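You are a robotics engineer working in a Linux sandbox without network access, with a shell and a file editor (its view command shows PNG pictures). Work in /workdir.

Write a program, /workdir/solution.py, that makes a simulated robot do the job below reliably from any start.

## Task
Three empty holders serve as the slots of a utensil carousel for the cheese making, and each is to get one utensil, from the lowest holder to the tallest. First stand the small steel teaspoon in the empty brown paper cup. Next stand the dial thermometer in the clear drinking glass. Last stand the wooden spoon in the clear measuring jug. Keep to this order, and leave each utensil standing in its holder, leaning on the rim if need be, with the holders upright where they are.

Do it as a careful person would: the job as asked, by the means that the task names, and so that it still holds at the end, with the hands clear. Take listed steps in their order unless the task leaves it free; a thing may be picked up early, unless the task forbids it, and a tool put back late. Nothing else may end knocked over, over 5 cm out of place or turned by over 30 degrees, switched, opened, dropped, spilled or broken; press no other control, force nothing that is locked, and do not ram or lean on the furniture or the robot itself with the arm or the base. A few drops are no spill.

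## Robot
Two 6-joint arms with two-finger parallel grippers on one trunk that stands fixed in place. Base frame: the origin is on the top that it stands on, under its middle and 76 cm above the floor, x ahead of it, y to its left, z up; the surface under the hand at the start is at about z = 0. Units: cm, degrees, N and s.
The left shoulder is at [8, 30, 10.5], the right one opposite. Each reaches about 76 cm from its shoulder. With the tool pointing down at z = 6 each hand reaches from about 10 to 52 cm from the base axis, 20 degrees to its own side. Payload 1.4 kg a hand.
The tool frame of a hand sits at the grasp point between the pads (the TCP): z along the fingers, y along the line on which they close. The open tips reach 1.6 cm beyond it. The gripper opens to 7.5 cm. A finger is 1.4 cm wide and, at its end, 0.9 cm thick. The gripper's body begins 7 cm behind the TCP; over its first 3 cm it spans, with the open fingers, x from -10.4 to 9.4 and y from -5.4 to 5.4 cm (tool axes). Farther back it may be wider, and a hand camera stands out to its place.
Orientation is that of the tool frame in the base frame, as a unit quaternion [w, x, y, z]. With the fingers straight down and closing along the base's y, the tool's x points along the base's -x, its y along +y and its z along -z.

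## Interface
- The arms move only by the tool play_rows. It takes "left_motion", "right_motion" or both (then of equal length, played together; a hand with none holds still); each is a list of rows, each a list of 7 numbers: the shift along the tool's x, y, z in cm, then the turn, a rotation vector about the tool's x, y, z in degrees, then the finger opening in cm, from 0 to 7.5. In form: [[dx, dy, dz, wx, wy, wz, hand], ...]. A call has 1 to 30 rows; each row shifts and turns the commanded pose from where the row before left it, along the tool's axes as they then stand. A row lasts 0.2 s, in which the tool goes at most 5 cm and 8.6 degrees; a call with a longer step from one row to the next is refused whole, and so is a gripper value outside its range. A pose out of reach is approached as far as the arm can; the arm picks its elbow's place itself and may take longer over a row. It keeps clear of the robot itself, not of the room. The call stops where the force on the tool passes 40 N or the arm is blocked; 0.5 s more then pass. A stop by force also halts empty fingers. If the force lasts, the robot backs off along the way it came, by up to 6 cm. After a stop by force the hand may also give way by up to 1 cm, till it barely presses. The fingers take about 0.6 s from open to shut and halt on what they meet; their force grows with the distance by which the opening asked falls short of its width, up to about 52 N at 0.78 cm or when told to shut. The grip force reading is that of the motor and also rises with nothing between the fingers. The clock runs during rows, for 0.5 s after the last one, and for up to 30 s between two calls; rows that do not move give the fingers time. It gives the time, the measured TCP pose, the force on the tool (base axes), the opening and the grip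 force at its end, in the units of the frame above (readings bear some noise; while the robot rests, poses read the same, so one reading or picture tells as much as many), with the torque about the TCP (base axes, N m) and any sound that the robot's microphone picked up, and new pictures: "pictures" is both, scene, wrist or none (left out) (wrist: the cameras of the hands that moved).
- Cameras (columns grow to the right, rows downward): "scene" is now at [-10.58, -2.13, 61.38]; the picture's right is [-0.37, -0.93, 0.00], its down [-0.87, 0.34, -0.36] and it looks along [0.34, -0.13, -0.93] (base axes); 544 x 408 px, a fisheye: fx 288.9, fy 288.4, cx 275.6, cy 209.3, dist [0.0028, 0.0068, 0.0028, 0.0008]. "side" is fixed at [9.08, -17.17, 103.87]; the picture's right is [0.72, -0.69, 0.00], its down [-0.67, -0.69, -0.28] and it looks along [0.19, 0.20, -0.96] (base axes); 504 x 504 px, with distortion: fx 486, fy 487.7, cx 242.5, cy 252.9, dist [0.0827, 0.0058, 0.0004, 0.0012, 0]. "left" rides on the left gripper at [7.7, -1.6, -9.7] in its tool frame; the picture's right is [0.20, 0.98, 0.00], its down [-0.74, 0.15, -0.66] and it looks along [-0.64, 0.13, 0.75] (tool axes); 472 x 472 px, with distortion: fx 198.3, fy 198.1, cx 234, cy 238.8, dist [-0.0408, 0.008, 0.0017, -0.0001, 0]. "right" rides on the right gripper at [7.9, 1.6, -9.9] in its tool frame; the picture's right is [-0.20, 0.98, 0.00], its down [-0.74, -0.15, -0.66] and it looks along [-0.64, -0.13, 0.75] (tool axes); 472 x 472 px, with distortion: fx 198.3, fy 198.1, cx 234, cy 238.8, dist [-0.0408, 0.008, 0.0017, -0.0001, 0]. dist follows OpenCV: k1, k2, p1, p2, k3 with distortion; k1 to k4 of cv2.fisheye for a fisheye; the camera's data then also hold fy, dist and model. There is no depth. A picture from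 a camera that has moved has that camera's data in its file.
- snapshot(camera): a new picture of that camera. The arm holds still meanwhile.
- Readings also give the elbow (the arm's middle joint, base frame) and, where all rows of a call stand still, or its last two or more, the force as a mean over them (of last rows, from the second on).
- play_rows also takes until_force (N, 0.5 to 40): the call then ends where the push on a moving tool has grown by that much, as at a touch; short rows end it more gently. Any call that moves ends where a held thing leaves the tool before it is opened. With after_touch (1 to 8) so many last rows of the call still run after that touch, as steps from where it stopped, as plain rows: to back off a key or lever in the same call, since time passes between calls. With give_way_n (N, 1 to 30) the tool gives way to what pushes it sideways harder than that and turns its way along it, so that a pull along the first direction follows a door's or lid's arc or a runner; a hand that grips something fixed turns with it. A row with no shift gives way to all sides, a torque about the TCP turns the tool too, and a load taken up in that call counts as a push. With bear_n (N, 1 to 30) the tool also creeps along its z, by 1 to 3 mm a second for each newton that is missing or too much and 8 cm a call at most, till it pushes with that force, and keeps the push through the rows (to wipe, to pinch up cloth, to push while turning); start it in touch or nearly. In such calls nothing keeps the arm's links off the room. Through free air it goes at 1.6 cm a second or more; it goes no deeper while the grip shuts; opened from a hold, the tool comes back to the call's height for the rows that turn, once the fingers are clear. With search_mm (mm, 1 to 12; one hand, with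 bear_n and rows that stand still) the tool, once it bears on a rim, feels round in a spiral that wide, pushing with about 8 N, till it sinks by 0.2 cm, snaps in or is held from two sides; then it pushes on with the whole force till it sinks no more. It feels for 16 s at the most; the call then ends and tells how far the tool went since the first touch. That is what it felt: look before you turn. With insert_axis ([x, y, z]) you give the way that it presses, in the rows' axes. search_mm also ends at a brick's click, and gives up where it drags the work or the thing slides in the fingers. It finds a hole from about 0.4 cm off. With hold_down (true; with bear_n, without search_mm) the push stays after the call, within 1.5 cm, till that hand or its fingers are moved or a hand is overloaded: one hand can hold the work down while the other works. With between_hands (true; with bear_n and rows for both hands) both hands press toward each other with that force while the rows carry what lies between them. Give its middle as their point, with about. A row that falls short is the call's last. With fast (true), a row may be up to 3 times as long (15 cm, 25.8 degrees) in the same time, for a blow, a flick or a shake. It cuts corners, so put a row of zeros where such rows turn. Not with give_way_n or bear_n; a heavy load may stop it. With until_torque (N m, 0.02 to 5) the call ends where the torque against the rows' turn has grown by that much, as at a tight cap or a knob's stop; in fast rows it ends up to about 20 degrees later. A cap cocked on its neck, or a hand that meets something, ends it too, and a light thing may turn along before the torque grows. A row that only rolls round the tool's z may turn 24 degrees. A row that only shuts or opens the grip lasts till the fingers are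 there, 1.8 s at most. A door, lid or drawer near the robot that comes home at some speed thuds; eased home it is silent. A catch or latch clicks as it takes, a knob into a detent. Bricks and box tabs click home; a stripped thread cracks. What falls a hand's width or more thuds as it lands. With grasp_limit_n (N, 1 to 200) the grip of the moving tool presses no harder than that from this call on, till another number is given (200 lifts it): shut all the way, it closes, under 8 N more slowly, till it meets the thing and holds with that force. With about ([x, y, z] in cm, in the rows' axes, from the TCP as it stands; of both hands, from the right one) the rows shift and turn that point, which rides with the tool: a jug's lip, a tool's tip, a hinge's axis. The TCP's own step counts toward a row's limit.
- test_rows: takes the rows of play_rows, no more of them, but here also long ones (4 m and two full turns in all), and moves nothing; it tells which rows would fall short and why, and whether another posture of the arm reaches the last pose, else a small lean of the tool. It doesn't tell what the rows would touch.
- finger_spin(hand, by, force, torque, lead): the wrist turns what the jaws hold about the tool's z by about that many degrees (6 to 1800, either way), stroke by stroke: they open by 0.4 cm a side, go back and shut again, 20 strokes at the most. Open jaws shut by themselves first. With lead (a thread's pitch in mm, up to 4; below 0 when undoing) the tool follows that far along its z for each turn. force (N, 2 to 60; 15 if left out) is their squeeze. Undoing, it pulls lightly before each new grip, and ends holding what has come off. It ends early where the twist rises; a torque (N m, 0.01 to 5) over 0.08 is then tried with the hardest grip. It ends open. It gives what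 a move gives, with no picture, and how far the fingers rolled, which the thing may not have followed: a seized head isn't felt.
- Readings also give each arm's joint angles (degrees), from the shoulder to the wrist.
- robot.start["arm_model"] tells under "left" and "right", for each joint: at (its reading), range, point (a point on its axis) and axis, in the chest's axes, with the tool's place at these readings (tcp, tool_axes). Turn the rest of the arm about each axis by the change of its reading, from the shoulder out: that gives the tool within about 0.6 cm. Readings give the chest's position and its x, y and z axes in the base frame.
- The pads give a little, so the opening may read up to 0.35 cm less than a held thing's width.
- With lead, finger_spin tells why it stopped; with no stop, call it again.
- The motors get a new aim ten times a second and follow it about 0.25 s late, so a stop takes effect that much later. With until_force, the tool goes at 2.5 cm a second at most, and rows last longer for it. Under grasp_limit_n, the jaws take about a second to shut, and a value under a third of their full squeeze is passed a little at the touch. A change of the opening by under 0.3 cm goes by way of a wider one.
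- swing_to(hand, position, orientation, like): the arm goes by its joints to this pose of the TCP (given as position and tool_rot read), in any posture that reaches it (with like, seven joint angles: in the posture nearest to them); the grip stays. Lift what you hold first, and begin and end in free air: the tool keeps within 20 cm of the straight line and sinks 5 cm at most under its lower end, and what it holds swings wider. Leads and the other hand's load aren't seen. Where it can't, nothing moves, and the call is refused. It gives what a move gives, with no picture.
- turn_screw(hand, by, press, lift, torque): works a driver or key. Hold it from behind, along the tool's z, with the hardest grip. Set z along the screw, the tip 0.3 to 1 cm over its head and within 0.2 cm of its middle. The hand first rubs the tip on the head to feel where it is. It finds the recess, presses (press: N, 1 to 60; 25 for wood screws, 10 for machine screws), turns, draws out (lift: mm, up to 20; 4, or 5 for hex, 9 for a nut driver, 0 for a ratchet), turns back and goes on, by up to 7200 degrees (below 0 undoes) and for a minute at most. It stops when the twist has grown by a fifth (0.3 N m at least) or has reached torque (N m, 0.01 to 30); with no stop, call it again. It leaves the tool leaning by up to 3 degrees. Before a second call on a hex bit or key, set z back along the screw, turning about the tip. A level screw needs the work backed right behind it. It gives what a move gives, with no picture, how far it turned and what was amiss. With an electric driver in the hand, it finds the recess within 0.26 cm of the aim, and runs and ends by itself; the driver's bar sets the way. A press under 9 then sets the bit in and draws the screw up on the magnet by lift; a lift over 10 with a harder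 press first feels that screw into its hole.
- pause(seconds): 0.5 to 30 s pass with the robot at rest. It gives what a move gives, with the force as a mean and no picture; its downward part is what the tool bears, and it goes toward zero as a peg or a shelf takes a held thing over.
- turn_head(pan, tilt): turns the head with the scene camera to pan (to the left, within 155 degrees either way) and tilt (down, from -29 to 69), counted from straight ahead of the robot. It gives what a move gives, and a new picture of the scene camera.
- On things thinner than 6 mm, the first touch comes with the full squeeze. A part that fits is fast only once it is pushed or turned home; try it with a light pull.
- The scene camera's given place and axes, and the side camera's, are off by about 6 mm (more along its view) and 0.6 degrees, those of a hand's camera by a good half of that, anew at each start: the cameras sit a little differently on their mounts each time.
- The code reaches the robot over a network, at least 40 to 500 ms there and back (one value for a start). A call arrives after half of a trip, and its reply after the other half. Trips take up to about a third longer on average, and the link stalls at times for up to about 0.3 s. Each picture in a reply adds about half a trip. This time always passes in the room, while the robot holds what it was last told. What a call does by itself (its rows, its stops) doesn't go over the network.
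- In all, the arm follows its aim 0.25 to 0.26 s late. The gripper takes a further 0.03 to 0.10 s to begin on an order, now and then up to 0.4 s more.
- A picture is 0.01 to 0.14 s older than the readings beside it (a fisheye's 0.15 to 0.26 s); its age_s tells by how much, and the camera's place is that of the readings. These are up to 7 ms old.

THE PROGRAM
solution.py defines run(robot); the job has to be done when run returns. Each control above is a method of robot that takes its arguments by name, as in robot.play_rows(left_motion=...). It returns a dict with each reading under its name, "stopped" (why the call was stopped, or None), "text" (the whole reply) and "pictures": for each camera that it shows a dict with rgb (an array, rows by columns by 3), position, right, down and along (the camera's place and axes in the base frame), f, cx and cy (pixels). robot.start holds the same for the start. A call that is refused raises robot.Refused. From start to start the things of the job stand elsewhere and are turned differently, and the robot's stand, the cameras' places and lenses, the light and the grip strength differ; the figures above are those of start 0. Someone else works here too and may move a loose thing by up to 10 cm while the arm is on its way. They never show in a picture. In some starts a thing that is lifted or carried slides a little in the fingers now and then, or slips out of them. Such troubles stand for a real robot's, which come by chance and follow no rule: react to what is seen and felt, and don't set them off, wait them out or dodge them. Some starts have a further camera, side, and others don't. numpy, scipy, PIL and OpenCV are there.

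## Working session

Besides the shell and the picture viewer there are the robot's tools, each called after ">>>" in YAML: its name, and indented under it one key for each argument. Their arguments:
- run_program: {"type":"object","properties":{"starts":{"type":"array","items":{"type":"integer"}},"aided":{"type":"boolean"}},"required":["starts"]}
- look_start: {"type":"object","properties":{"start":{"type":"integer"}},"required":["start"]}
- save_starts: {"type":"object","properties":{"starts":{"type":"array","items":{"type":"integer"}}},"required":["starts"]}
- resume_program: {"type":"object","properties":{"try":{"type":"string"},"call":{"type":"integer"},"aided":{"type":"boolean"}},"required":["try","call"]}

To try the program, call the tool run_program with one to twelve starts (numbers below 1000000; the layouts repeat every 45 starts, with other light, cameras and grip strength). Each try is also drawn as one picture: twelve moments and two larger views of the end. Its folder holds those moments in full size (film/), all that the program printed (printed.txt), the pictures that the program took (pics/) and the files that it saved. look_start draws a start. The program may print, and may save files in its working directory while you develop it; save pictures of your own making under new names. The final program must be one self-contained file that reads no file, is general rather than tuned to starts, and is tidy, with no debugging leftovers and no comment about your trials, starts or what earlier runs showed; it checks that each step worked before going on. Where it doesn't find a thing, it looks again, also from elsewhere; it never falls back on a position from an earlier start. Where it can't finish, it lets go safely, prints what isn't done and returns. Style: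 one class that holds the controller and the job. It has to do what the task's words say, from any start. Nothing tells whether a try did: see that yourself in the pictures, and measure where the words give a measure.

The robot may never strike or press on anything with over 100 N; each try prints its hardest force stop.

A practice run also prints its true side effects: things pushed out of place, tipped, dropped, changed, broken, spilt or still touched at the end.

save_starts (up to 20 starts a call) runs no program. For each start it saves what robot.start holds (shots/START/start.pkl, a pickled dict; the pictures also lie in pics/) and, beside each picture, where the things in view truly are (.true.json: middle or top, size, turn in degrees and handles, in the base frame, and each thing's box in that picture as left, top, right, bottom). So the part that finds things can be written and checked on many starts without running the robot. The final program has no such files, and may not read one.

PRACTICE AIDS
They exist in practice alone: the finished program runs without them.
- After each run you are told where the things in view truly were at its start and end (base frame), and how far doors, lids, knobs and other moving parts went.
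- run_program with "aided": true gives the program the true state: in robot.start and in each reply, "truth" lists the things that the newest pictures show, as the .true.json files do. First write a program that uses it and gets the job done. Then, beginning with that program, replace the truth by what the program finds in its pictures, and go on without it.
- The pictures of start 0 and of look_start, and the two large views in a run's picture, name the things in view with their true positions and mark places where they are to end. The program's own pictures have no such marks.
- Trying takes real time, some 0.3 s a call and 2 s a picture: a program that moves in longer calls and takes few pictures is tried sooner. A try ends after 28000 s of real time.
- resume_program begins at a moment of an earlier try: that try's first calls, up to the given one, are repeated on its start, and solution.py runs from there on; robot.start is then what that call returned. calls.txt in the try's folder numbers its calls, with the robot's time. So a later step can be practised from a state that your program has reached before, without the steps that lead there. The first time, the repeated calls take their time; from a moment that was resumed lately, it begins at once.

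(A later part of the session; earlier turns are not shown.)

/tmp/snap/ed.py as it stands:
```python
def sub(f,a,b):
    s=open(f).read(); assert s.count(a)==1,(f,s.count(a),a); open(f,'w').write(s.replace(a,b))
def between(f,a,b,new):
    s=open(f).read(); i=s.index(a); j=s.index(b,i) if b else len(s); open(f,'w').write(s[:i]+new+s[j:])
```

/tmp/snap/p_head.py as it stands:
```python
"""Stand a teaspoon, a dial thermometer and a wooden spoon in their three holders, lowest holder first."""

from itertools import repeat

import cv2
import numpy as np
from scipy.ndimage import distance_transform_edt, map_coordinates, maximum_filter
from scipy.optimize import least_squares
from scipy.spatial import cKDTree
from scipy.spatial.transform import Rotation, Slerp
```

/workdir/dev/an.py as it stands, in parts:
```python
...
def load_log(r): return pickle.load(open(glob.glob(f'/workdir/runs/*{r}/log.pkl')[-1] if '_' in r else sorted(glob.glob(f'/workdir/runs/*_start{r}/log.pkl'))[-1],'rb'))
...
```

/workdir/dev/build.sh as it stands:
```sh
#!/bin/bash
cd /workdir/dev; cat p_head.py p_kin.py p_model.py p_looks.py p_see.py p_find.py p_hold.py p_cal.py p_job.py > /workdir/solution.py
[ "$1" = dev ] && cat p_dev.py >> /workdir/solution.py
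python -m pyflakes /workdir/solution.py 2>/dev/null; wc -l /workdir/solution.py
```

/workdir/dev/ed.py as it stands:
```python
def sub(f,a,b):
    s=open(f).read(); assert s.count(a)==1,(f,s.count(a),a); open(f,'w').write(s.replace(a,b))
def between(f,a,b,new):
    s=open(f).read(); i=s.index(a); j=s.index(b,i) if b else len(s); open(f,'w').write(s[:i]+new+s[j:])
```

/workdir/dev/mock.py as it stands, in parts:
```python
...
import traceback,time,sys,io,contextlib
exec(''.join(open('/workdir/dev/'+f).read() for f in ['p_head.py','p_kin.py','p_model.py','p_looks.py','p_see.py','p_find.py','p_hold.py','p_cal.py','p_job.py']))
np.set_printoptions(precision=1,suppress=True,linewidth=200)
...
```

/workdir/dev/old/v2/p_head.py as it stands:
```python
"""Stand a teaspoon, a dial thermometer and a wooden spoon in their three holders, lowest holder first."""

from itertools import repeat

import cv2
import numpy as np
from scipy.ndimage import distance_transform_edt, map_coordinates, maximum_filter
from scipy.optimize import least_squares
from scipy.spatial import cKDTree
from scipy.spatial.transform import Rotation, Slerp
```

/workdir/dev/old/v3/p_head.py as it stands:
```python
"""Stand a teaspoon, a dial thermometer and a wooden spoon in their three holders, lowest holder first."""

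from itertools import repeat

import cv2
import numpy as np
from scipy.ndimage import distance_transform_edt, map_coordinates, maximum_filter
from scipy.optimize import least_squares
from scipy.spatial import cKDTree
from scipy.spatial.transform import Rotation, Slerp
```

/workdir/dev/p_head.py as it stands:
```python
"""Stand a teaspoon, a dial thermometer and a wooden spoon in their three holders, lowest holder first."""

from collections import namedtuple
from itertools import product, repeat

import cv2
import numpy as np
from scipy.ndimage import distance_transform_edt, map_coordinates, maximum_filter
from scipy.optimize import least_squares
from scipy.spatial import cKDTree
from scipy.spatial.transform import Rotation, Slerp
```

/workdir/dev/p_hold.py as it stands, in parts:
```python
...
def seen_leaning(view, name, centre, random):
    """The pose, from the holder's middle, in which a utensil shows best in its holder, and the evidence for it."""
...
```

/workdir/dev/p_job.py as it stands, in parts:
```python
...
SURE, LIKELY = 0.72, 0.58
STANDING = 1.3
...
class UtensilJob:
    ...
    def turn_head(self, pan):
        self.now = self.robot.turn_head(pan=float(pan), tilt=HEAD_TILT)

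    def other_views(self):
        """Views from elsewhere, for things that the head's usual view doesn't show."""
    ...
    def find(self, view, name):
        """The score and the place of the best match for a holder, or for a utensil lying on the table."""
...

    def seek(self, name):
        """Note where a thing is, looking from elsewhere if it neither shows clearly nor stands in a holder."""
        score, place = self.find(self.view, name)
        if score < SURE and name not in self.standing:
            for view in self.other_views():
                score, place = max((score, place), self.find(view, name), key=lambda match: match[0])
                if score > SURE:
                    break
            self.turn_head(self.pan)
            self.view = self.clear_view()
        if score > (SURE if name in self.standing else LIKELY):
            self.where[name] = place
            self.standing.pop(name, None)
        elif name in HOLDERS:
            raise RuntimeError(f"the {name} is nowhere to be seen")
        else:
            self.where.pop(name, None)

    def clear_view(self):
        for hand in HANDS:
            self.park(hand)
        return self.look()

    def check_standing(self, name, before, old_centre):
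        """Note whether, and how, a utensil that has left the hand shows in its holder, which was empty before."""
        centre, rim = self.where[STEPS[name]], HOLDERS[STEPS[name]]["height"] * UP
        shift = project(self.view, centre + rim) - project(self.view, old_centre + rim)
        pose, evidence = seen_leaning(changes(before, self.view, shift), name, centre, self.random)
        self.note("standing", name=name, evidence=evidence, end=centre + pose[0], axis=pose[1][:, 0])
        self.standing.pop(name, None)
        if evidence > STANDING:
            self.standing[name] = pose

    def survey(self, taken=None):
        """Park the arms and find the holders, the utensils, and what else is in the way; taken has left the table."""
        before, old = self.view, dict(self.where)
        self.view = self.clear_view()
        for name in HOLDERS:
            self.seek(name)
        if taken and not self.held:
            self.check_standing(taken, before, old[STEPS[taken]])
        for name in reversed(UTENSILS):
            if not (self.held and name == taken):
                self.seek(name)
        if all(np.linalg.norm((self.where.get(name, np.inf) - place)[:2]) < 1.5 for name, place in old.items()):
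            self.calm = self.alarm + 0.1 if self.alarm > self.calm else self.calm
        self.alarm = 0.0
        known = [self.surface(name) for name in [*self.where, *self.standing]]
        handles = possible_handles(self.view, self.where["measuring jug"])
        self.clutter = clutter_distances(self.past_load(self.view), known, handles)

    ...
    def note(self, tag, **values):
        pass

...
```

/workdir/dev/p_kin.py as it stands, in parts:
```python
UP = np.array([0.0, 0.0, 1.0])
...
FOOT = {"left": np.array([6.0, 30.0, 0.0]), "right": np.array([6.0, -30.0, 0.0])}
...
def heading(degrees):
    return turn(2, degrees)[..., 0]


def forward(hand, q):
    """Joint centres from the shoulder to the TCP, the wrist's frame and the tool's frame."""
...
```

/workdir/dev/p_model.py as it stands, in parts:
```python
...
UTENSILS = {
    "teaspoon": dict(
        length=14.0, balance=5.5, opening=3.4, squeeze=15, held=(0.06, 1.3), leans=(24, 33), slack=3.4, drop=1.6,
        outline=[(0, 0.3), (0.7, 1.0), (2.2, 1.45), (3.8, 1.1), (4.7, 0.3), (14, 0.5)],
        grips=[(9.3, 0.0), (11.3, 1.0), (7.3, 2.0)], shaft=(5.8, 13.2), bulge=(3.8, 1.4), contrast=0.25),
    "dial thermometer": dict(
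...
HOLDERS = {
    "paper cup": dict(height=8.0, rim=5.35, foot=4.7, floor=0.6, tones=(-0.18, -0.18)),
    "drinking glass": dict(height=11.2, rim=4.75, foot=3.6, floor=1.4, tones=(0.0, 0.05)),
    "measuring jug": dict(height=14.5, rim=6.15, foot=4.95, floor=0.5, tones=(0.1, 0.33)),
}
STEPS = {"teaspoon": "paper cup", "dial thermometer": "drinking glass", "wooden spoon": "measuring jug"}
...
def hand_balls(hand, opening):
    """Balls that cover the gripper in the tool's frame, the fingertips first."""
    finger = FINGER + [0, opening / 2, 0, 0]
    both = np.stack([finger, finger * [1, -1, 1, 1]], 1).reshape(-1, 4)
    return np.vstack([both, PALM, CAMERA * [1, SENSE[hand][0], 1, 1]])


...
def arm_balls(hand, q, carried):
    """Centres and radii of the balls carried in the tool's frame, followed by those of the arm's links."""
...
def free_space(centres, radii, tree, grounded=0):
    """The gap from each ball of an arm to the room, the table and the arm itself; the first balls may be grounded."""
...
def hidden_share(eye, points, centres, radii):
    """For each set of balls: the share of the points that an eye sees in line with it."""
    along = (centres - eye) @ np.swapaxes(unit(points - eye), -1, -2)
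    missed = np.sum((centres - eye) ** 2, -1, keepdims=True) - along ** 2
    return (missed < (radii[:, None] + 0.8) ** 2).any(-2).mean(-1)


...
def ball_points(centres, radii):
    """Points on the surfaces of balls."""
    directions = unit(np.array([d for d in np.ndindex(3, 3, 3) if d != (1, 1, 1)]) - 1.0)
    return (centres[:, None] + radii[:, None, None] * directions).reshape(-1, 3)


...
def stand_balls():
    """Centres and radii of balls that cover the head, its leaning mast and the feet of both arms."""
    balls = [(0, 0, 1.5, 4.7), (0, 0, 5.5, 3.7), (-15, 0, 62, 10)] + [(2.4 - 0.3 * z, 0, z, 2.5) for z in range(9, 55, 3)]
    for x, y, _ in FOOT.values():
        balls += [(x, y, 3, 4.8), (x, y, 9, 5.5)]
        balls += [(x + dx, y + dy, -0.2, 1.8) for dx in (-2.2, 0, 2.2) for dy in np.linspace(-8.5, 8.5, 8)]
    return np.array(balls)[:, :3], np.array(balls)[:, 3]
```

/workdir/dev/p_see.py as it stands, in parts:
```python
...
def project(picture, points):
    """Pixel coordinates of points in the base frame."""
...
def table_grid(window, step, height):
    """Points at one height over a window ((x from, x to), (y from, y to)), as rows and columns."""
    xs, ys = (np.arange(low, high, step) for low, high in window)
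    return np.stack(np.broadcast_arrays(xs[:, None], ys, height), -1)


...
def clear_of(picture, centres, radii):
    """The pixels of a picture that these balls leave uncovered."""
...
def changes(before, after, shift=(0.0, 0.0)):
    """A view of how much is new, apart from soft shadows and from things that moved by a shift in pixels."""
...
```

```bash
cd /workdir/dev; cat > pk3.py <<'E'
from data import *
L=load_log('120'); eye=[e for e in L if e['tag']=='look'][-1]['pictures']['scene']['position']; print(eye)
L=load_log('116'); print([e for e in L if e['tag']=='look'][-1]['pictures']['scene']['position'])
L=load_log('118'); print([e for e in L if e['tag']=='look'][-1]['pictures']['scene']['position'])
eye=np.array(eye)
P=np.vstack([table_grid(((2,50),(-10,72)),2.5,0.).reshape(-1,3),table_grid(((30,58),(0,76)),3,14.).reshape(-1,3)])
rng=np.random.default_rng(0); tree=cKDTree(ball_points(*stand_balls()))
q=rng.uniform([-60,-84,25,-80,0,0],[140,70,165,80,0,0],(30000,6)); q[0]=[4,-42,100,18,0,0]
w=forward('left',q)[0][3]-FOOT['left']; ok=(w*heading(q[:,0])).sum(1)>7.5; q=q[ok]
c,r=arm_balls('left',q,hand_balls('left',4)); g=free_space(c,r,tree).min(1)
low=(c[:,:-3,2]-r[:-3]).min(1); reach=(np.linalg.norm((c-FOOT['left'])[...,:2],axis=-1)+r).max(1)
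ok=(g>3)&(low>17); ok[0]=True; q,c,low,reach=q[ok],c[ok],low[ok],reach[ok]
h=np.concatenate([hidden_share(eye,P,c[k:k+200],r) for k in range(0,len(c),200)])
print(len(q),'now',h[0],low[0],reach[0])
for ymax in (10,30,60,100,140):
  for rmax in (32,40):
    m=np.flatnonzero((q[:,0]<ymax)&(reach<rmax)); 
    for k in m[np.argsort(h[m])[:3]]: print(ymax,rmax,np.round(q[k,:4]),'hid %.3f low %.0f reach %.0f back %.0f'%(h[k],low[k],reach[k],(c[k,:,0]-r).min()))
E
python pk3.py
```

```text
Traceback (most recent call last):
  File "/workdir/dev/pk3.py", line 2, in <module>
    L=load_log('120'); eye=[e for e in L if e['tag']=='look'][-1]['pictures']['scene']['position']; print(eye)
      ^^^^^^^^
NameError: name 'load_log' is not defined
```

```bash
cd /workdir/dev; sed -i 's/from data import/from an import/' pk3.py; python pk3.py
```

```text
[-10.1   4.8  63. ]
[-8.9  2.5 63. ]
[-8.5  0.5 63. ]
8492 now 0.16304347826086957 24.619023392603207 27.98639691326645
10 32 [-37. -32.  81.  14.] hid 0.107 low 27 reach 27 back -12
10 32 [-57. -29.  74.  11.] hid 0.110 low 28 reach 26 back -7
10 32 [-39. -31.  80.   2.] hid 0.111 low 28 reach 26 back -11
10 40 [-37. -32.  81.  14.] hid 0.107 low 27 reach 27 back -12
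10 40 [-57. -29.  74.  11.] hid 0.110 low 28 reach 26 back -7
10 40 [-39. -31.  80.   2.] hid 0.111 low 28 reach 26 back -11
30 32 [-37. -32.  81.  14.] hid 0.107 low 27 reach 27 back -12
30 32 [-57. -29.  74.  11.] hid 0.110 low 28 reach 26 back -7
30 32 [-39. -31.  80.   2.] hid 0.111 low 28 reach 26 back -11
30 40 [-37. -32.  81.  14.] hid 0.107 low 27 reach 27 back -12
30 40 [-57. -29.  74.  11.] hid 0.110 low 28 reach 26 back -7
30 40 [-39. -31.  80.   2.] hid 0.111 low 28 reach 26 back -11
60 32 [-37. -32.  81.  14.] hid 0.107 low 27 reach 27 back -12
60 32 [-57. -29.  74.  11.] hid 0.110 low 28 reach 26 back -7
60 32 [-39. -31.  80.   2.] hid 0.111 low 28 reach 26 back -11
60 40 [-37. -32.  81.  14.] hid 0.107 low 27 reach 27 back -12
60 40 [-57. -29.  74.  11.] hid 0.110 low 28 reach 26 back -7
60 40 [-39. -31.  80.   2.] hid 0.111 low 28 reach 26 back -11
100 32 [-37. -32.  81.  14.] hid 0.107 low 27 reach 27 back -12
100 32 [-57. -29.  74.  11.] hid 0.110 low 28 reach 26 back -7
100 32 [-39. -31.  80.   2.] hid 0.111 low 28 reach 26 back -11
100 40 [ 95.  23.  35. -79.] hid 0.097 low 29 reach 39 back -2
100 40 [-37. -32.  81.  14.] hid 0.107 low 27 reach 27 back -12
100 40 [ 97.  18.  40. -74.] hid 0.108 low 30 reach 38 back -2
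140 32 [-37. -32.  81.  14.] hid 0.107 low 27 reach 27 back -12
140 32 [-57. -29.  74.  11.] hid 0.110 low 28 reach 26 back -7
140 32 [-39. -31.  80.   2.] hid 0.111 low 28 reach 26 back -11
140 40 [115.  21.  37. -78.] hid 0.093 low 30 reach 38 back -11
140 40 [139.  21.  29. -76.] hid 0.095 low 30 reach 34 back -19
140 40 [114.  20.  33. -70.] hid 0.096 low 30 reach 38 back -10
```

```bash
cd /workdir/dev; cat > pk4.py <<'E'
from an import *
L=load_log('120'); e=[e for e in L if e['tag']=='look' and e['caller']=='clear_view'][3]; pic=e['pictures']['scene']
ims=[]
for q in ([4,-42,100,18],[-37,-32,81,14],[-15,-26,72,14],[-60,-32,82,14],[115,21,37,-70],[-15,-50,105,40]):
    q=np.r_[q,0,0]; c,r=arm_balls('left',q,hand_balls('left',4)); m=clear_of(pic,c,r); print(q,((forward('left',q)[0][3]-FOOT['left'])*heading(q[0])).sum(),forward('left',q)[0][4])
    im=pic['rgb'].copy(); im[m==0]=im[m==0]*0.5+[100,0,0]
    for x in (0,20,40,60):
        for y in (0,20,40,60,80): cv2.circle(im,tuple(np.int32(project(pic,np.array([x,y,0.])))),2,(0,255,0),-1)
    ims.append(im)
cv2.imwrite('/tmp/v9.png',np.vstack([np.hstack(ims[k:k+3]) for k in range(0,len(ims),3)])[...,::-1])
E
python pk4.py
```

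```text
[  4 -42 100  18   0   0] 9.11026253489666 [32.2 31.8 49.7]
[-37 -32  81  14   0   0] 9.155586546528873 [26.7 14.4 60.5]
[-15 -26  72  14   0   0] 10.289624941827194 [32.  23.  63.8]
[-60 -32  82  14   0   0] 9.570486727824692 [19.2  7.1 59.8]
[115  21  37 -70   0   0] 27.51748952427266 [-6.  55.7 77.6]
[-15 -50 105  40   0   0] 5.773659282510618 [27.2 24.3 40. ]
```

View /tmp/v9.png

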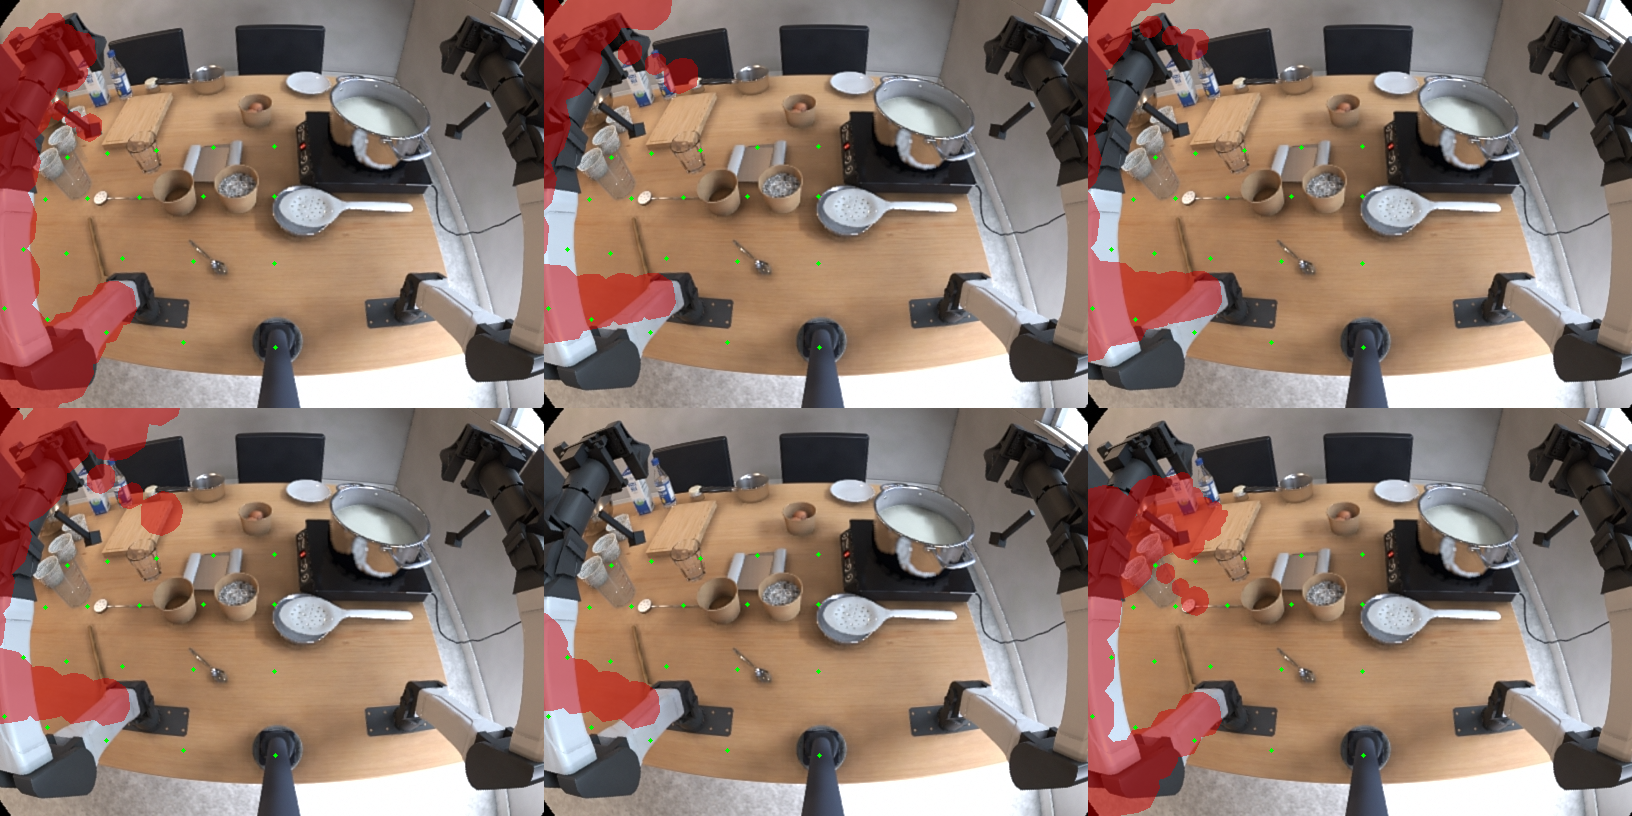

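```bash
cd /workdir/dev; python - <<'E'
from ed import *
between('p_job.py','    def seek(self, name):','    def clear_view(self):','''    def seek(self, name, thorough=True):
        """Note where a thing is; if it doesn't show clearly, a thorough search looks from elsewhere too."""
        matches = [self.find(self.view, name)]
        if matches[0][0] < SURE and thorough:
            for view in self.other_views():
                matches.append(self.find(view, name))
                if matches[-1][0] > SURE:
                    break
            self.turn_head(self.pan)
            self.view = self.clear_view()
        score, best = max(matches, key=lambda match: match[0])
        if score > (SURE if name in self.standing else LIKELY):
            self.where[name] = next(place for _, place in matches if np.abs(place - best).max() < 3)
            self.standing.pop(name, None)
        elif name in HOLDERS:
            raise RuntimeError(f"the {name} is nowhere to be seen")
        else:
            self.where.pop(name, None)

''')
between('p_job.py','    def check_standing(self','        if all(np.linalg.norm((self.where.get','''    def seen_standing(self, name, before, old_centre):
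        """Whether a utensil that has left the hand shows in its holder, which was empty before; notes how it leans."""
        centre, rim = self.where[STEPS[name]], HOLDERS[STEPS[name]]["height"] * UP
        shift = project(self.view, centre + rim) - project(self.view, old_centre + rim)
        pose, evidence = seen_leaning(changes(before, self.view, shift), name, centre, self.random)
        self.note("standing", name=name, evidence=evidence, end=centre + pose[0], axis=pose[1][:, 0])
        if evidence > STANDING:
            self.standing[name] = pose
        return evidence > STANDING

    def survey(self, taken=None):
        """Park the arms and find the holders, the utensils, and what else is in the way; taken has left the table."""
        before, old = self.view, dict(self.where)
        self.view = self.clear_view()
        for name in HOLDERS:
            self.seek(name)
        missing = taken and not self.held and not self.seen_standing(taken, before, old[STEPS[taken]])
        for name in reversed(UTENSILS):
            if not (self.held and name == taken):
                self.seek(name, name not in self.standing or missing and name == taken)
''')
E
./build.sh dev; python mock.py 26 30 2>&1 | tail -3
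```

```text
1323 /workdir/solution.py
26 m4 10s  | c0.6 l10 | c2.0 l16 | c4.5 LAY | c0.8 l19  
30 m5 6s  | c0.7 l9 | c1.6 l16 | c1.6 l18  
```

>>> run_program:
  starts: [117,121,122,123,124,125,126,127,128,129,130,132]
  aided: true

```text
start 117: the program ran to its end; ended at 263 s after 123 calls; force stops 1, the hardest at 40 N; side effects: none; picture: runs/024_start117/film.png
truly, at the start (base frame, cm): teaspoon middle [23.3, -22.8, 0.7], turned -41.0 degrees; paper cup middle [37.0, -23.0, 4.0], turned -90.0 degrees; dial thermometer middle [38.5, -5.4, 0.6], turned -90.0 degrees; drinking glass middle [51.3, -7.2, 5.6], turned -1.0 degrees; wooden spoon middle [22.3, 12.4, 0.8], turned -49.0 degrees; measuring jug middle [50.5, 11.7, 7.3], turned -73.0 degrees; paper cup of salt middle [38.1, -39.7, 4.0], turned 10.0 degrees; ricotta basket middle [52.0, 33.5, 3.6], turned -90.0 degrees; dough scraper middle [51.1, -28.2, 0.9], turned -93.0 degrees; dough scraper middle [52.7, -32.4, 0.6], turned 90.0 degrees; ladle middle [31.5, 57.0, 4.4], turned -88.0 degrees; ricotta basket middle [65.0, 34.0, 3.6], turned -73.0 degrees; hob plus button middle [45.6, -57.7, 3.8], slid to -0.0 (shut 0.0, open 0.2); steel dish middle [32.7, -56.5, 1.6], turned -90.0 degrees; hob minus button middle [49.6, -57.7, 3.8], slid to -0.0 (shut 0.0, open 0.2); colander middle [57.0, 55.0, 6.3], turned -70.0 degrees
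truly, at the end (base frame, cm): teaspoon middle [38.9, -22.2, 5.9], turned -139.0 degrees; paper cup middle [37.0, -23.3, 4.0], turned -91.0 degrees; dial thermometer middle [55.1, -7.3, 11.1], turned -179.0 degrees; drinking glass middle [51.1, -7.2, 5.6], turned 0.0 degrees; wooden spoon middle [46.6, 14.4, 12.9], turned -21.0 degrees; measuring jug middle [50.5, 11.7, 7.3], turned -73.0 degrees
truly, parts that move: hob plus button slides from 0 (shut) to 2 (open) mm: -0 at the start, -0 to -0 on the way, -0 at the end; hob minus button slides from 0 (shut) to 2 (open) mm: -0 at the start, -0 to -0 on the way, -0 at the end; hob power button slides from 0 (shut) to 2 (open) mm: -0 at the start, -0 to -0 on the way, -0 at the end; dial turns from 0 (shut) to 355 (open) degrees: 0 at the start, 0 to 0 on the way, 0 at the end
STOP 169.9 stopped in row 1 (right hand): the force on the tool passed its limit at 40 N (the readings are from after the stop); the commanded pose is now the measured one None 1.52
clock 262.8 cpu 71

start 121: the program ran to its end; ended at 244 s after 98 calls; force stops 0; side effects: none; picture: runs/024_start121/film.png
truly, at the start (base frame, cm): teaspoon middle [25.0, 16.2, 0.7], turned 75.0 degrees; paper cup middle [37.0, 27.0, 4.0], turned -90.0 degrees; dial thermometer middle [38.5, 44.6, 0.6], turned -90.0 degrees; drinking glass middle [52.7, 40.3, 5.6], turned 172.0 degrees; wooden spoon middle [17.2, 54.6, 0.8], turned 139.0 degrees; measuring jug middle [52.1, 61.9, 7.3], turned -91.0 degrees; dough scraper middle [51.1, 21.8, 0.9], turned -93.0 degrees; paper cup of salt middle [38.1, 10.3, 4.0], turned 10.0 degrees; dough scraper middle [52.7, 17.6, 0.6], turned 90.0 degrees; skimmer middle [33.8,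 -19.6, 2.0], turned -86.0 degrees; stock pot middle [54.8, -28.1, 13.6], turned -90.0 degrees; induction hob middle [54.8, -25.5, 3.0], turned -90.0 degrees; steel dish middle [32.7, -6.5, 1.6], turned -90.0 degrees; hob plus button middle [45.6, -7.7, 3.8], slid to -0.0 (shut 0.0, open 0.2); egg middle [71.1, 8.5, 3.3], turned 23.0 degrees; hob minus button middle [49.6, -7.7, 3.8], slid to -0.0 (shut 0.0, open 0.2)
truly, at the end (base frame, cm): teaspoon middle [37.3, 25.8, 5.6], turned 97.0 degrees; paper cup middle [37.0, 27.0, 4.0], turned -90.0 degrees; dial thermometer middle [53.0, 36.4, 11.1], turned 97.0 degrees; drinking glass middle [52.7, 40.4, 5.6], turned 173.0 degrees; wooden spoon middle [53.7, 60.0, 12.9], turned 109.0 degrees; measuring jug middle [52.1, 62.0, 7.3], turned -91.0 degrees
truly, parts that move: hob plus button slides from 0 (shut) to 2 (open) mm: -0 at the start, -0 to -0 on the way, -0 at the end; hob minus button slides from 0 (shut) to 2 (open) mm: -0 at the start, -0 to -0 on the way, -0 at the end
clock 243.4 cpu 63

start 122: the program ran to its end; ended at 281 s after 124 calls; force stops 0; side effects: none; picture: runs/024_start122/film.png
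truly, at the start (base frame, cm): teaspoon middle [19.0, -16.7, 0.7], turned 167.0 degrees; paper cup middle [35.6, -10.5, 4.0], turned -90.0 degrees; dial thermometer middle [38.5, 10.5, 0.6], turned -92.0 degrees; drinking glass middle [50.6, -2.8, 5.6], turned 178.0 degrees; wooden spoon middle [17.0, 16.2, 0.8], turned 89.0 degrees; measuring jug middle [51.1, 17.7, 7.3], turned -73.0 degrees; paper cup of salt middle [38.1, -29.7, 4.0], turned 10.0 degrees; dough scraper middle [52.7, -22.4, 0.6], turned 90.0 degrees; ricotta basket middle [52.0, 43.5, 3.6], turned -90.0 degrees; hob plus button middle [45.6, -47.7, 3.8], slid to -0.0 (shut 0.0, open 0.2); steel dish middle [32.7, -46.5, 1.6], turned -90.0 degrees; hob minus button middle [49.6, -47.7, 3.8], slid to -0.0 (shut 0.0, open 0.2); dough scraper middle [51.1, -18.2, 0.9], turned -93.0 degrees; ricotta basket middle [65.0, 44.0, 3.6], turned -73.0 degrees; skimmer middle [33.8, -59.6, 2.0], turned -86.0 degrees; ladle middle [31.5, 67.0, 4.4], turned -88.0 degrees
truly, at the end (base frame, cm): teaspoon middle [35.3, -12.0, 5.6], turned 98.0 degrees; paper cup middle [35.6, -10.5, 4.0], turned -90.0 degrees; dial thermometer middle [48.1, -5.8, 11.1], turned 50.0 degrees; drinking glass middle [50.6, -2.8, 5.6], turned 178.0 degrees; wooden spoon middle [52.4, 15.7, 13.0], turned 114.0 degrees; measuring jug middle [51.1, 17.7, 7.3], turned -73.0 degrees
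truly, parts that move: hob plus button slides from 0 (shut) to 2 (open) mm: -0 at the start, -0 to -0 on the way, -0 at the end; hob minus button slides from 0 (shut) to 2 (open) mm: -0 at the start, -0 to -0 on the way, -0 at the end
disturbed 185.6 ['pape', 'drin', 'meas'] [0.02 0.07 0.55]
clock 280.5 cpu 70

start 123: the program ran to its end; ended at 240 s after 102 calls; force stops 0; side effects: none; picture: runs/024_start123/film.png
truly, at the start (base frame, cm): teaspoon middle [26.2, -28.9, 0.7], turned -78.0 degrees; paper cup middle [37.0, -23.0, 4.0], turned -90.0 degrees; dial thermometer middle [38.5, -5.4, 0.6], turned -90.0 degrees; drinking glass middle [52.0, -5.8, 5.6], turned 139.0 degrees; wooden spoon middle [20.6, 11.6, 0.8], turned 97.0 degrees; measuring jug middle [43.8, 16.8, 7.3], turned 175.0 degrees; paper cup of salt middle [38.1, -39.7, 4.0], turned 10.0 degrees; ricotta basket middle [52.0, 33.5, 3.6], turned -90.0 degrees; dough scraper middle [51.1, -28.2, 0.9], turned -93.0 degrees; dough scraper middle [52.7, -32.4, 0.6], turned 90.0 degrees; ladle middle [31.5, 57.0, 4.4], turned -88.0 degrees; ricotta basket middle [65.0, 34.0, 3.6], turned -73.0 degrees; hob plus button middle [45.6, -57.7, 3.8], slid to -0.0 (shut 0.0, open 0.2); steel dish middle [32.7, -56.5, 1.6], turned -90.0 degrees; hob minus button middle [49.6, -57.7, 3.8], slid to -0.0 (shut 0.0, open 0.2); colander middle [57.0, 55.0, 6.3], turned -70.0 degrees
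truly, at the end (base frame, cm): teaspoon middle [37.9, -22.2, 5.5], turned -137.0 degrees; paper cup middle [37.0, -23.0, 4.0], turned -90.0 degrees; dial thermometer middle [58.9, 2.4, 8.8], turned -139.0 degrees; drinking glass middle [52.0, -5.8, 5.6], turned 139.0 degrees; wooden spoon middle [46.4, 13.1, 12.9], turned 103.0 degrees; measuring jug middle [43.8, 16.8, 7.3], turned 175.0 degrees
truly, parts that move: hob plus button slides from 0 (shut) to 2 (open) mm: -0 at the start, -0 to -0 on the way, -0 at the end; hob minus button slides from 0 (shut) to 2 (open) mm: -0 at the start, -0 to -0 on the way, -0 at the end; dial turns from 0 (shut) to 355 (open) degrees: 0 at the start, 0 to 0 on the way, 0 at the end
clock 239.3 cpu 59

start 124: the program ran to its end; ended at 295 s after 128 calls; force stops 0; side effects: none; picture: runs/024_start124/film.png
truly, at the start (base frame, cm): teaspoon middle [12.8, -9.5, 0.7], turned -169.0 degrees; paper cup middle [28.0, -5.7, 4.0], turned 81.0 degrees; dial thermometer middle [38.5, 4.6, 0.6], turned -90.0 degrees; drinking glass middle [52.2, -3.7, 5.6], turned 151.0 degrees; wooden spoon middle [20.6, 17.1, 0.8], turned 70.0 degrees; measuring jug middle [51.3, 13.8, 7.3], turned 81.0 degrees; paper cup of salt middle [38.1, -29.7, 4.0], turned 10.0 degrees; dough scraper middle [52.7, -22.4, 0.6], turned 90.0 degrees; ricotta basket middle [52.0, 43.5, 3.6], turned -90.0 degrees; hob plus button middle [45.6, -47.7, 3.8], slid to -0.0 (shut 0.0, open 0.2); steel dish middle [32.7, -46.5, 1.6], turned -90.0 degrees; hob minus button middle [49.6, -47.7, 3.8], slid to -0.0 (shut 0.0, open 0.2); dough scraper middle [51.1, -18.2, 0.9], turned -93.0 degrees; ricotta basket middle [65.0,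 44.0, 3.6], turned -73.0 degrees; skimmer middle [33.8, -59.6, 2.0], turned -86.0 degrees; ladle middle [31.5, 67.0, 4.4], turned -88.0 degrees
truly, at the end (base frame, cm): teaspoon middle [28.4, -6.9, 5.6], turned 102.0 degrees; paper cup middle [28.0, -5.7, 4.0], turned 82.0 degrees; dial thermometer middle [56.0, -2.6, 11.2], turned -169.0 degrees; drinking glass middle [52.2, -3.7, 5.6], turned 151.0 degrees; wooden spoon middle [50.6, 8.0, 12.5], turned 75.0 degrees; measuring jug middle [51.3, 13.9, 7.3], turned 81.0 degrees
truly, parts that move: hob plus button slides from 0 (shut) to 2 (open) mm: -0 at the start, -0 to -0 on the way, -0 at the end; hob minus button slides from 0 (shut) to 2 (open) mm: -0 at the start, -0 to -0 on the way, -0 at the end; dial turns from 0 (shut) to 355 (open) degrees: 0 at the start, 0 to 0 on the way, 0 at the end
clock 295.0 cpu 79

start 125: the program ran to its end; ended at 229 s after 95 calls; force stops 0; side effects: none; picture: runs/024_start125/film.png
truly, at the start (base frame, cm): teaspoon middle [17.8, -9.1, 0.7], turned -95.0 degrees; paper cup middle [32.0, -18.0, 4.0], turned -90.0 degrees; dial thermometer middle [33.5, -0.4, 0.6], turned -90.0 degrees; drinking glass middle [47.3, -4.3, 5.6], turned -172.0 degrees; wooden spoon middle [22.9, 20.0, 0.8], turned -106.0 degrees; measuring jug middle [43.0, 13.5, 7.3], turned -90.0 degrees; paper cup of salt middle [33.1, -34.7, 4.0], turned 10.0 degrees; dough scraper middle [47.7, -27.4, 0.6], turned 90.0 degrees; ricotta basket middle [47.0, 38.5, 3.6], turned -90.0 degrees; dough scraper middle [46.1, -23.2, 0.9], turned -93.0 degrees; ricotta basket middle [60.0, 39.0, 3.6], turned -73.0 degrees; hob plus button middle [40.6, -52.7, 3.8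], slid to -0.0 (shut 0.0, open 0.2); hob minus button middle [44.6, -52.7, 3.8], slid to -0.0 (shut 0.0, open 0.2); steel dish middle [27.7, -51.5, 1.6], turned -90.0 degrees; ladle middle [26.5, 62.0, 4.4], turned -88.0 degrees; hob power button middle [59.0, -52.7, 3.8], slid to -0.0 (shut 0.0, open 0.2)
truly, at the end (base frame, cm): teaspoon middle [33.0, -17.2, 5.6], turned -131.0 degrees; paper cup middle [32.0, -18.0, 4.0], turned -90.0 degrees; dial thermometer middle [49.2, -0.9, 11.1], turned -121.0 degrees; drinking glass middle [47.3, -4.3, 5.6], turned -172.0 degrees; wooden spoon middle [44.4, 11.5, 12.9], turned 110.0 degrees; measuring jug middle [43.0, 13.5, 7.3], turned -90.0 degrees
truly, parts that move: hob plus button slides from 0 (shut) to 2 (open) mm: -0 at the start, -0 to -0 on the way, -0 at the end; hob minus button slides from 0 (shut) to 2 (open) mm: -0 at the start, -0 to -0 on the way, -0 at the end; hob power button slides from 0 (shut) to 2 (open) mm: -0 at the start, -0 to -0 on the way, -0 at the end
disturbed 42.6 ['pape', 'drin', 'meas', 'teas'] [0.09 0.08 0.14 0.48]
clock 229.1 cpu 60

start 126: the program ran to its end; ended at 209 s after 86 calls; force stops 0; side effects: none; picture: runs/024_start126/film.png
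truly, at the start (base frame, cm): teaspoon middle [14.8, -10.5, 0.7], turned 61.0 degrees; paper cup middle [37.0, -13.0, 4.0], turned -90.0 degrees; dial thermometer middle [38.5, 4.6, 0.6], turned -90.0 degrees; drinking glass middle [53.0, 2.6, 5.6], turned -105.0 degrees; wooden spoon middle [19.7, 14.5, 0.8], turned -111.0 degrees; measuring jug middle [51.6, 23.3, 7.3], turned 83.0 degrees; paper cup of salt middle [38.1, -29.7, 4.0], turned 10.0 degrees; dough scraper middle [52.7, -22.4, 0.6], turned 90.0 degrees; ricotta basket middle [52.0, 43.5, 3.6], turned -90.0 degrees; hob plus button middle [45.6, -47.7, 3.8], slid to -0.0 (shut 0.0, open 0.2); steel dish middle [32.7, -46.5, 1.6], turned -90.0 degrees; hob minus button middle [49.6, -47.7, 3.8], slid to -0.0 (shut 0.0, open 0.2); dough scraper middle [51.1, -18.2, 0.9], turned -93.0 degrees; ricotta basket middle [65.0, 44.0, 3.6], turned -73.0 degrees; skimmer middle [33.8, -59.6, 2.0], turned -86.0 degrees; ladle middle [31.5, 67.0, 4.4], turned -88.0 degrees
truly, at the end (base frame, cm): teaspoon middle [37.0, -14.3, 5.6], turned 110.0 degrees; paper cup middle [37.0, -13.0, 4.0], turned -90.0 degrees; dial thermometer middle [56.6, 0.8, 11.1], turned 156.0 degrees; drinking glass middle [53.0, 2.6, 5.6], turned -104.0 degrees; wooden spoon middle [50.9, 17.4, 12.5], turned 85.0 degrees; measuring jug middle [51.5, 23.3, 7.3], turned 84.0 degrees
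truly, parts that move: hob plus button slides from 0 (shut) to 2 (open) mm: -0 at the start, -0 to -0 on the way, -0 at the end; hob minus button slides from 0 (shut) to 2 (open) mm: -0 at the start, -0 to -0 on the way, -0 at the end
clock 208.9 cpu 50

start 127: the program ran to its end; ended at 186 s after 86 calls; force stops 0; side effects: none; picture: runs/024_start127/film.png
truly, at the start (base frame, cm): teaspoon middle [19.7, -16.9, 0.7], turned 34.0 degrees; paper cup middle [37.0, -23.0, 4.0], turned -90.0 degrees; dial thermometer middle [38.5, -5.4, 0.6], turned -90.0 degrees; drinking glass middle [53.8, -8.8, 5.6], turned -82.0 degrees; wooden spoon middle [19.6, 6.5, 0.8], turned -58.0 degrees; measuring jug middle [50.5, 13.1, 7.3], turned 79.0 degrees; paper cup of salt middle [38.1, -39.7, 4.0], turned 10.0 degrees; ricotta basket middle [52.0, 33.5, 3.6], turned -90.0 degrees; dough scraper middle [51.1, -28.2, 0.9], turned -93.0 degrees; dough scraper middle [52.7, -32.4, 0.6], turned 90.0 degrees; ladle middle [31.5, 57.0, 4.4], turned -88.0 degrees; ricotta basket middle [65.0, 34.0, 3.6], turned -73.0 degrees; hob plus button middle [45.6, -57.7, 3.8], slid to -0.0 (shut 0.0, open 0.2); steel dish middle [32.7, -56.5, 1.6], turned -90.0 degrees; hob minus button middle [49.6, -57.7, 3.8], slid to -0.0 (shut 0.0, open 0.2); colander middle [57.0, 55.0, 6.3], turned -70.0 degrees
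truly, at the end (base frame, cm): teaspoon middle [37.0, -24.3, 5.5], turned 88.0 degrees; paper cup middle [37.0, -23.1, 4.0], turned -90.0 degrees; dial thermometer middle [57.2, -11.0, 11.1], turned 151.0 degrees; drinking glass middle [53.8, -8.8, 5.6], turned -82.0 degrees; wooden spoon middle [47.4, 14.2, 12.9], turned -46.0 degrees; measuring jug middle [50.5, 13.1, 7.3], turned 79.0 degrees
truly, parts that move: hob plus button slides from 0 (shut) to 2 (open) mm: -0 at the start, -0 to -0 on the way, -0 at the end; hob minus button slides from 0 (shut) to 2 (open) mm: -0 at the start, -0 to -0 on the way, -0 at the end; hob power button slides from 0 (shut) to 2 (open) mm: -0 at the start, -0 to -0 on the way, -0 at the end; dial turns from 0 (shut) to 355 (open) degrees: 0 at the start, 0 to 0 on the way, 0 at the end
clock 185.5 cpu 52

start 128: the program ran to its end; ended at 183 s after 86 calls; force stops 0; side effects: none; picture: runs/024_start128/film.png
truly, at the start (base frame, cm): teaspoon middle [23.5, -8.3, 0.7], turned 3.0 degrees; paper cup middle [26.8, -17.7, 4.0], turned -178.0 degrees; dial thermometer middle [48.4, 7.4, 0.6], turned 7.0 degrees; drinking glass middle [51.9, -7.9, 5.6], turned -103.0 degrees; wooden spoon middle [24.3, 12.4, 0.8], turned 121.0 degrees; measuring jug middle [47.2, 22.2, 7.3], turned 91.0 degrees; paper cup of salt middle [38.1, -34.7, 4.0], turned 10.0 degrees; dough scraper middle [52.7, -27.4, 0.6], turned 90.0 degrees; dough scraper middle [51.1, -23.2, 0.9], turned -93.0 degrees; hob plus button middle [45.6, -52.7, 3.8], slid to -0.0 (shut 0.0, open 0.2); steel dish middle [32.7, -51.5, 1.6], turned -90.0 degrees; ricotta basket middle [52.0, 38.5, 3.6], turned -90.0 degrees; hob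 minus button middle [49.6, -52.7, 3.8], slid to -0.0 (shut 0.0, open 0.2); ladle middle [31.5, 62.0, 4.4], turned -88.0 degrees; egg middle [71.1, -36.5, 3.3], turned 23.0 degrees; skimmer middle [33.8, -64.6, 2.0], turned -86.0 degrees
truly, at the end (base frame, cm): teaspoon middle [26.0, -19.3, 5.7], turned 54.0 degrees; paper cup middle [26.8, -17.7, 4.0], turned -178.0 degrees; dial thermometer middle [52.7, -11.8, 11.1], turned 104.0 degrees; drinking glass middle [51.9, -7.9, 5.6], turned -103.0 degrees; wooden spoon middle [47.1, 16.2, 12.5], turned 98.0 degrees; measuring jug middle [47.2, 22.2, 7.3], turned 91.0 degrees
truly, parts that move: hob plus button slides from 0 (shut) to 2 (open) mm: -0 at the start, -0 to -0 on the way, -0 at the end; hob minus button slides from 0 (shut) to 2 (open) mm: -0 at the start, -0 to -0 on the way, -0 at the end
clock 183.1 cpu 49

start 129: the program ran to its end; ended at 238 s after 94 calls; force stops 1, the hardest at 40 N; side effects: none; picture: runs/024_start129/film.png
truly, at the start (base frame, cm): teaspoon middle [21.7, -9.5, 0.7], turned -31.0 degrees; paper cup middle [37.0, -23.0, 4.0], turned -90.0 degrees; dial thermometer middle [38.5, -5.4, 0.6], turned -90.0 degrees; drinking glass middle [52.7, -12.4, 5.6], turned -98.0 degrees; wooden spoon middle [24.9, 12.8, 0.8], turned 99.0 degrees; measuring jug middle [51.6, 14.2, 7.3], turned 106.0 degrees; paper cup of salt middle [38.1, -39.7, 4.0], turned 10.0 degrees; ricotta basket middle [52.0, 33.5, 3.6], turned -90.0 degrees; dough scraper middle [51.1, -28.2, 0.9], turned -93.0 degrees; dough scraper middle [52.7, -32.4, 0.6], turned 90.0 degrees; ladle middle [31.5, 57.0, 4.4], turned -88.0 degrees; ricotta basket middle [65.0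, 34.0, 3.6], turned -73.0 degrees; hob plus button middle [45.6, -57.7, 3.8], slid to -0.0 (shut 0.0, open 0.2); steel dish middle [32.7, -56.5, 1.6], turned -90.0 degrees; hob minus button middle [49.6, -57.7, 3.8], slid to -0.0 (shut 0.0, open 0.2); colander middle [57.0, 55.0, 6.3], turned -70.0 degrees
truly, at the end (base frame, cm): teaspoon middle [38.3, -22.4, 5.6], turned -160.0 degrees; paper cup middle [37.0, -23.0, 4.0], turned -90.0 degrees; dial thermometer middle [56.0, -10.4, 11.1], turned -149.0 degrees; drinking glass middle [52.7, -12.4, 5.6], turned -98.0 degrees; wooden spoon middle [53.5, 8.5, 12.6], turned 100.0 degrees; measuring jug middle [51.6, 14.2, 7.3], turned 106.0 degrees
truly, parts that move: hob plus button slides from 0 (shut) to 2 (open) mm: -0 at the start, -0 to -0 on the way, -0 at the end; hob minus button slides from 0 (shut) to 2 (open) mm: -0 at the start, -0 to -0 on the way, -0 at the end; hob power button slides from 0 (shut) to 2 (open) mm: -0 at the start, -0 to -0 on the way, -0 at the end; dial turns from 0 (shut) to 355 (open) degrees: 0 at the start, 0 to 0 on the way, 0 at the end
STOP 118.5 stopped in row 1 (right hand): the force on the tool passed its limit at 40 N (the readings are from after the stop); the commanded pose is now the measured one None 1.86
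disturbed 163.1 ['pape', 'drin', 'meas', 'wood'] [ 0.03  0.47  0.04 -0.06]
clock 238.1 cpu 61

start 130: the program ran to its end; ended at 985 s after 449 calls; force stops 6, the hardest at 40 N; side effects: none; picture: runs/024_start130/film.png
truly, at the start (base frame, cm): teaspoon middle [15.8, -7.2, 0.7], turned 72.0 degrees; paper cup middle [37.0, -3.0, 4.0], turned -90.0 degrees; dial thermometer middle [24.6, 31.0, 0.6], turned 137.0 degrees; drinking glass middle [50.8, 11.2, 5.6], turned 28.0 degrees; wooden spoon middle [17.6, 16.3, 0.8], turned -177.0 degrees; measuring jug middle [49.5, 31.1, 7.3], turned -171.0 degrees; hob plus button middle [45.6, -37.7, 3.8], slid to -0.0 (shut 0.0, open 0.2); paper cup of salt middle [38.1, -19.7, 4.0], turned 10.0 degrees; steel dish middle [32.7, -36.5, 1.6], turned -90.0 degrees; hob minus button middle [49.6, -37.7, 3.8], slid to -0.0 (shut 0.0, open 0.2); skimmer middle [33.8, -49.6, 2.0], turned -86.0 degrees; dough scraper middle [52.7, -12.4, 0.6], turned 90.0 degrees; hob power button middle [64.0, -37.7, 3.8], slid to -0.0 (shut 0.0, open 0.2); ricotta basket middle [52.0, 53.5, 3.6], turned -90.0 degrees; dough scraper middle [51.1, -8.2, 0.9], turned -93.0 degrees; induction hob middle [54.8, -55.5, 3.0], turned -90.0 degrees
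truly, at the end (base frame, cm): teaspoon middle [19.5, -9.8, 0.8], turned 83.0 degrees; paper cup middle [37.0, -3.0, 4.0], turned -90.0 degrees; dial thermometer middle [24.6, 31.0, 0.6], turned 137.0 degrees; drinking glass middle [50.8, 11.2, 5.6], turned 28.0 degrees; wooden spoon middle [17.6, 16.3, 0.8], turned -177.0 degrees; measuring jug middle [49.5, 31.1, 7.3], turned -171.0 degrees
truly, parts that move: hob plus button slides from 0 (shut) to 2 (open) mm: -0 at the start, -0 to -0 on the way, -0 at the end; hob minus button slides from 0 (shut) to 2 (open) mm: -0 at the start, -0 to -0 on the way, -0 at the end; hob power button slides from 0 (shut) to 2 (open) mm: -0 at the start, -0 to -0 on the way, -0 at the end
STOP 54.1 None teaspoon 3.42
STOP 94.3 None teaspoon 3.41
STOP 156.7 stopped in row 1 (right hand): the force on the tool passed its limit at 40 N (the readings are from after the stop); the commanded pose is now the measured one None 0.65
STOP 220.7 None teaspoon 3.4
STOP 621.8 stopped in row 1 (right hand): the force on the tool passed its limit at 40 N (the readings are from after the stop); the commanded pose is now the measured one None 1.7
STOP 633.6 None teaspoon 3.39
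STOP 725.5 stopped in row 1 (right hand): the force on the tool passed its limit at 40 N (the readings are from after the stop); the commanded pose is now the measured one None 1.71
STOP 732.0 None teaspoon 3.41
STOP 765.8 stopped in row 1 (right hand): the force on the tool passed its limit at 40 N (the readings are from after the stop); the commanded pose is now the measured one None 1.41
STOP 772.4 None teaspoon 3.4
STOP 861.8 stopped in row 1 (right hand): the force on the tool passed its limit at 40 N (the readings are from after the stop); the commanded pose is now the measured one None 1.2
STOP 866.7 None teaspoon 3.42
STOP 958.1 stopped in row 1 (right hand): the force on the tool passed its limit at 40 N (the readings are from after the stop); the commanded pose is now the measured one None 1.31
Stopped: too many attempts have failed.
Not done: the teaspoon does not stand in the paper cup.
Not done: the dial thermometer does not stand in the drinking glass.
Not done: the wooden spoon does not stand in the measuring jug.
clock 984.9 cpu 255

start 132: the program ran to its end; ended at 390 s after 160 calls; force stops 0; side effects: none; picture: runs/024_start132/film.png
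truly, at the start (base frame, cm): teaspoon middle [14.2, 13.8, 0.7], turned 101.0 degrees; paper cup middle [37.0, 17.0, 4.0], turned -90.0 degrees; dial thermometer middle [38.5, 34.6, 0.6], turned -90.0 degrees; drinking glass middle [53.4, 26.3, 5.6], turned -86.0 degrees; wooden spoon middle [18.3, 53.2, 0.8], turned 139.0 degrees; measuring jug middle [50.7, 54.9, 7.3], turned 100.0 degrees; skimmer middle [33.8, -29.6, 2.0], turned -86.0 degrees; steel dish middle [32.7, -16.5, 1.6], turned -90.0 degrees; dough scraper middle [51.1, 11.8, 0.9], turned -93.0 degrees; hob plus button middle [45.6, -17.7, 3.8], slid to -0.0 (shut 0.0, open 0.2); hob minus button middle [49.6, -17.7, 3.8], slid to -0.0 (shut 0.0, open 0.2); stock pot middle [54.8, -38.1, 13.6], turned -90.0 degrees; induction hob middle [54.8, -35.5, 3.0], turned -90.0 degrees; dough scraper middle [52.7, 7.6, 0.6], turned 90.0 degrees; paper cup of salt middle [38.1, 0.3, 4.0], turned 10.0 degrees; wooden board middle [76.0, 43.0, 1.5], turned -90.0 degrees
truly, at the end (base frame, cm): teaspoon middle [37.3, 15.2, 5.7], turned 122.0 degrees; paper cup middle [37.0, 17.0, 4.0], turned -90.0 degrees; dial thermometer middle [51.9, 22.7, 11.1], turned 70.0 degrees; drinking glass middle [53.4, 26.3, 5.6], turned -86.0 degrees; wooden spoon middle [55.4, 48.6, 12.9], turned 111.0 degrees; measuring jug middle [53.6, 53.3, 7.3], turned 81.0 degrees; stock pot middle [54.8, -38.1, 13.6], turned -90.0 degrees
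truly, parts that move: hob plus button slides from 0 (shut) to 2 (open) mm: -0 at the start, -0 to -0 on the way, -0 at the end; hob minus button slides from 0 (shut) to 2 (open) mm: -0 at the start, -0 to -0 on the way, -0 at the end; hob power button slides from 0 (shut) to 2 (open) mm: -0 at the start, -0 to -0 on the way, -0 at the end
disturbed 137.9 ['pape', 'drin', 'meas'] [0.04 0.06 0.47]
disturbed 220.7 ['pape', 'drin', 'meas'] [0.01 0.05 1.59]
disturbed 258.7 ['pape', 'drin', 'meas'] [0.06 0.04 0.94]
disturbed 318.9 ['pape', 'drin', 'meas', 'wood'] [0.05 0.09 0.14 1.56]
clock 390.1 cpu 119
```

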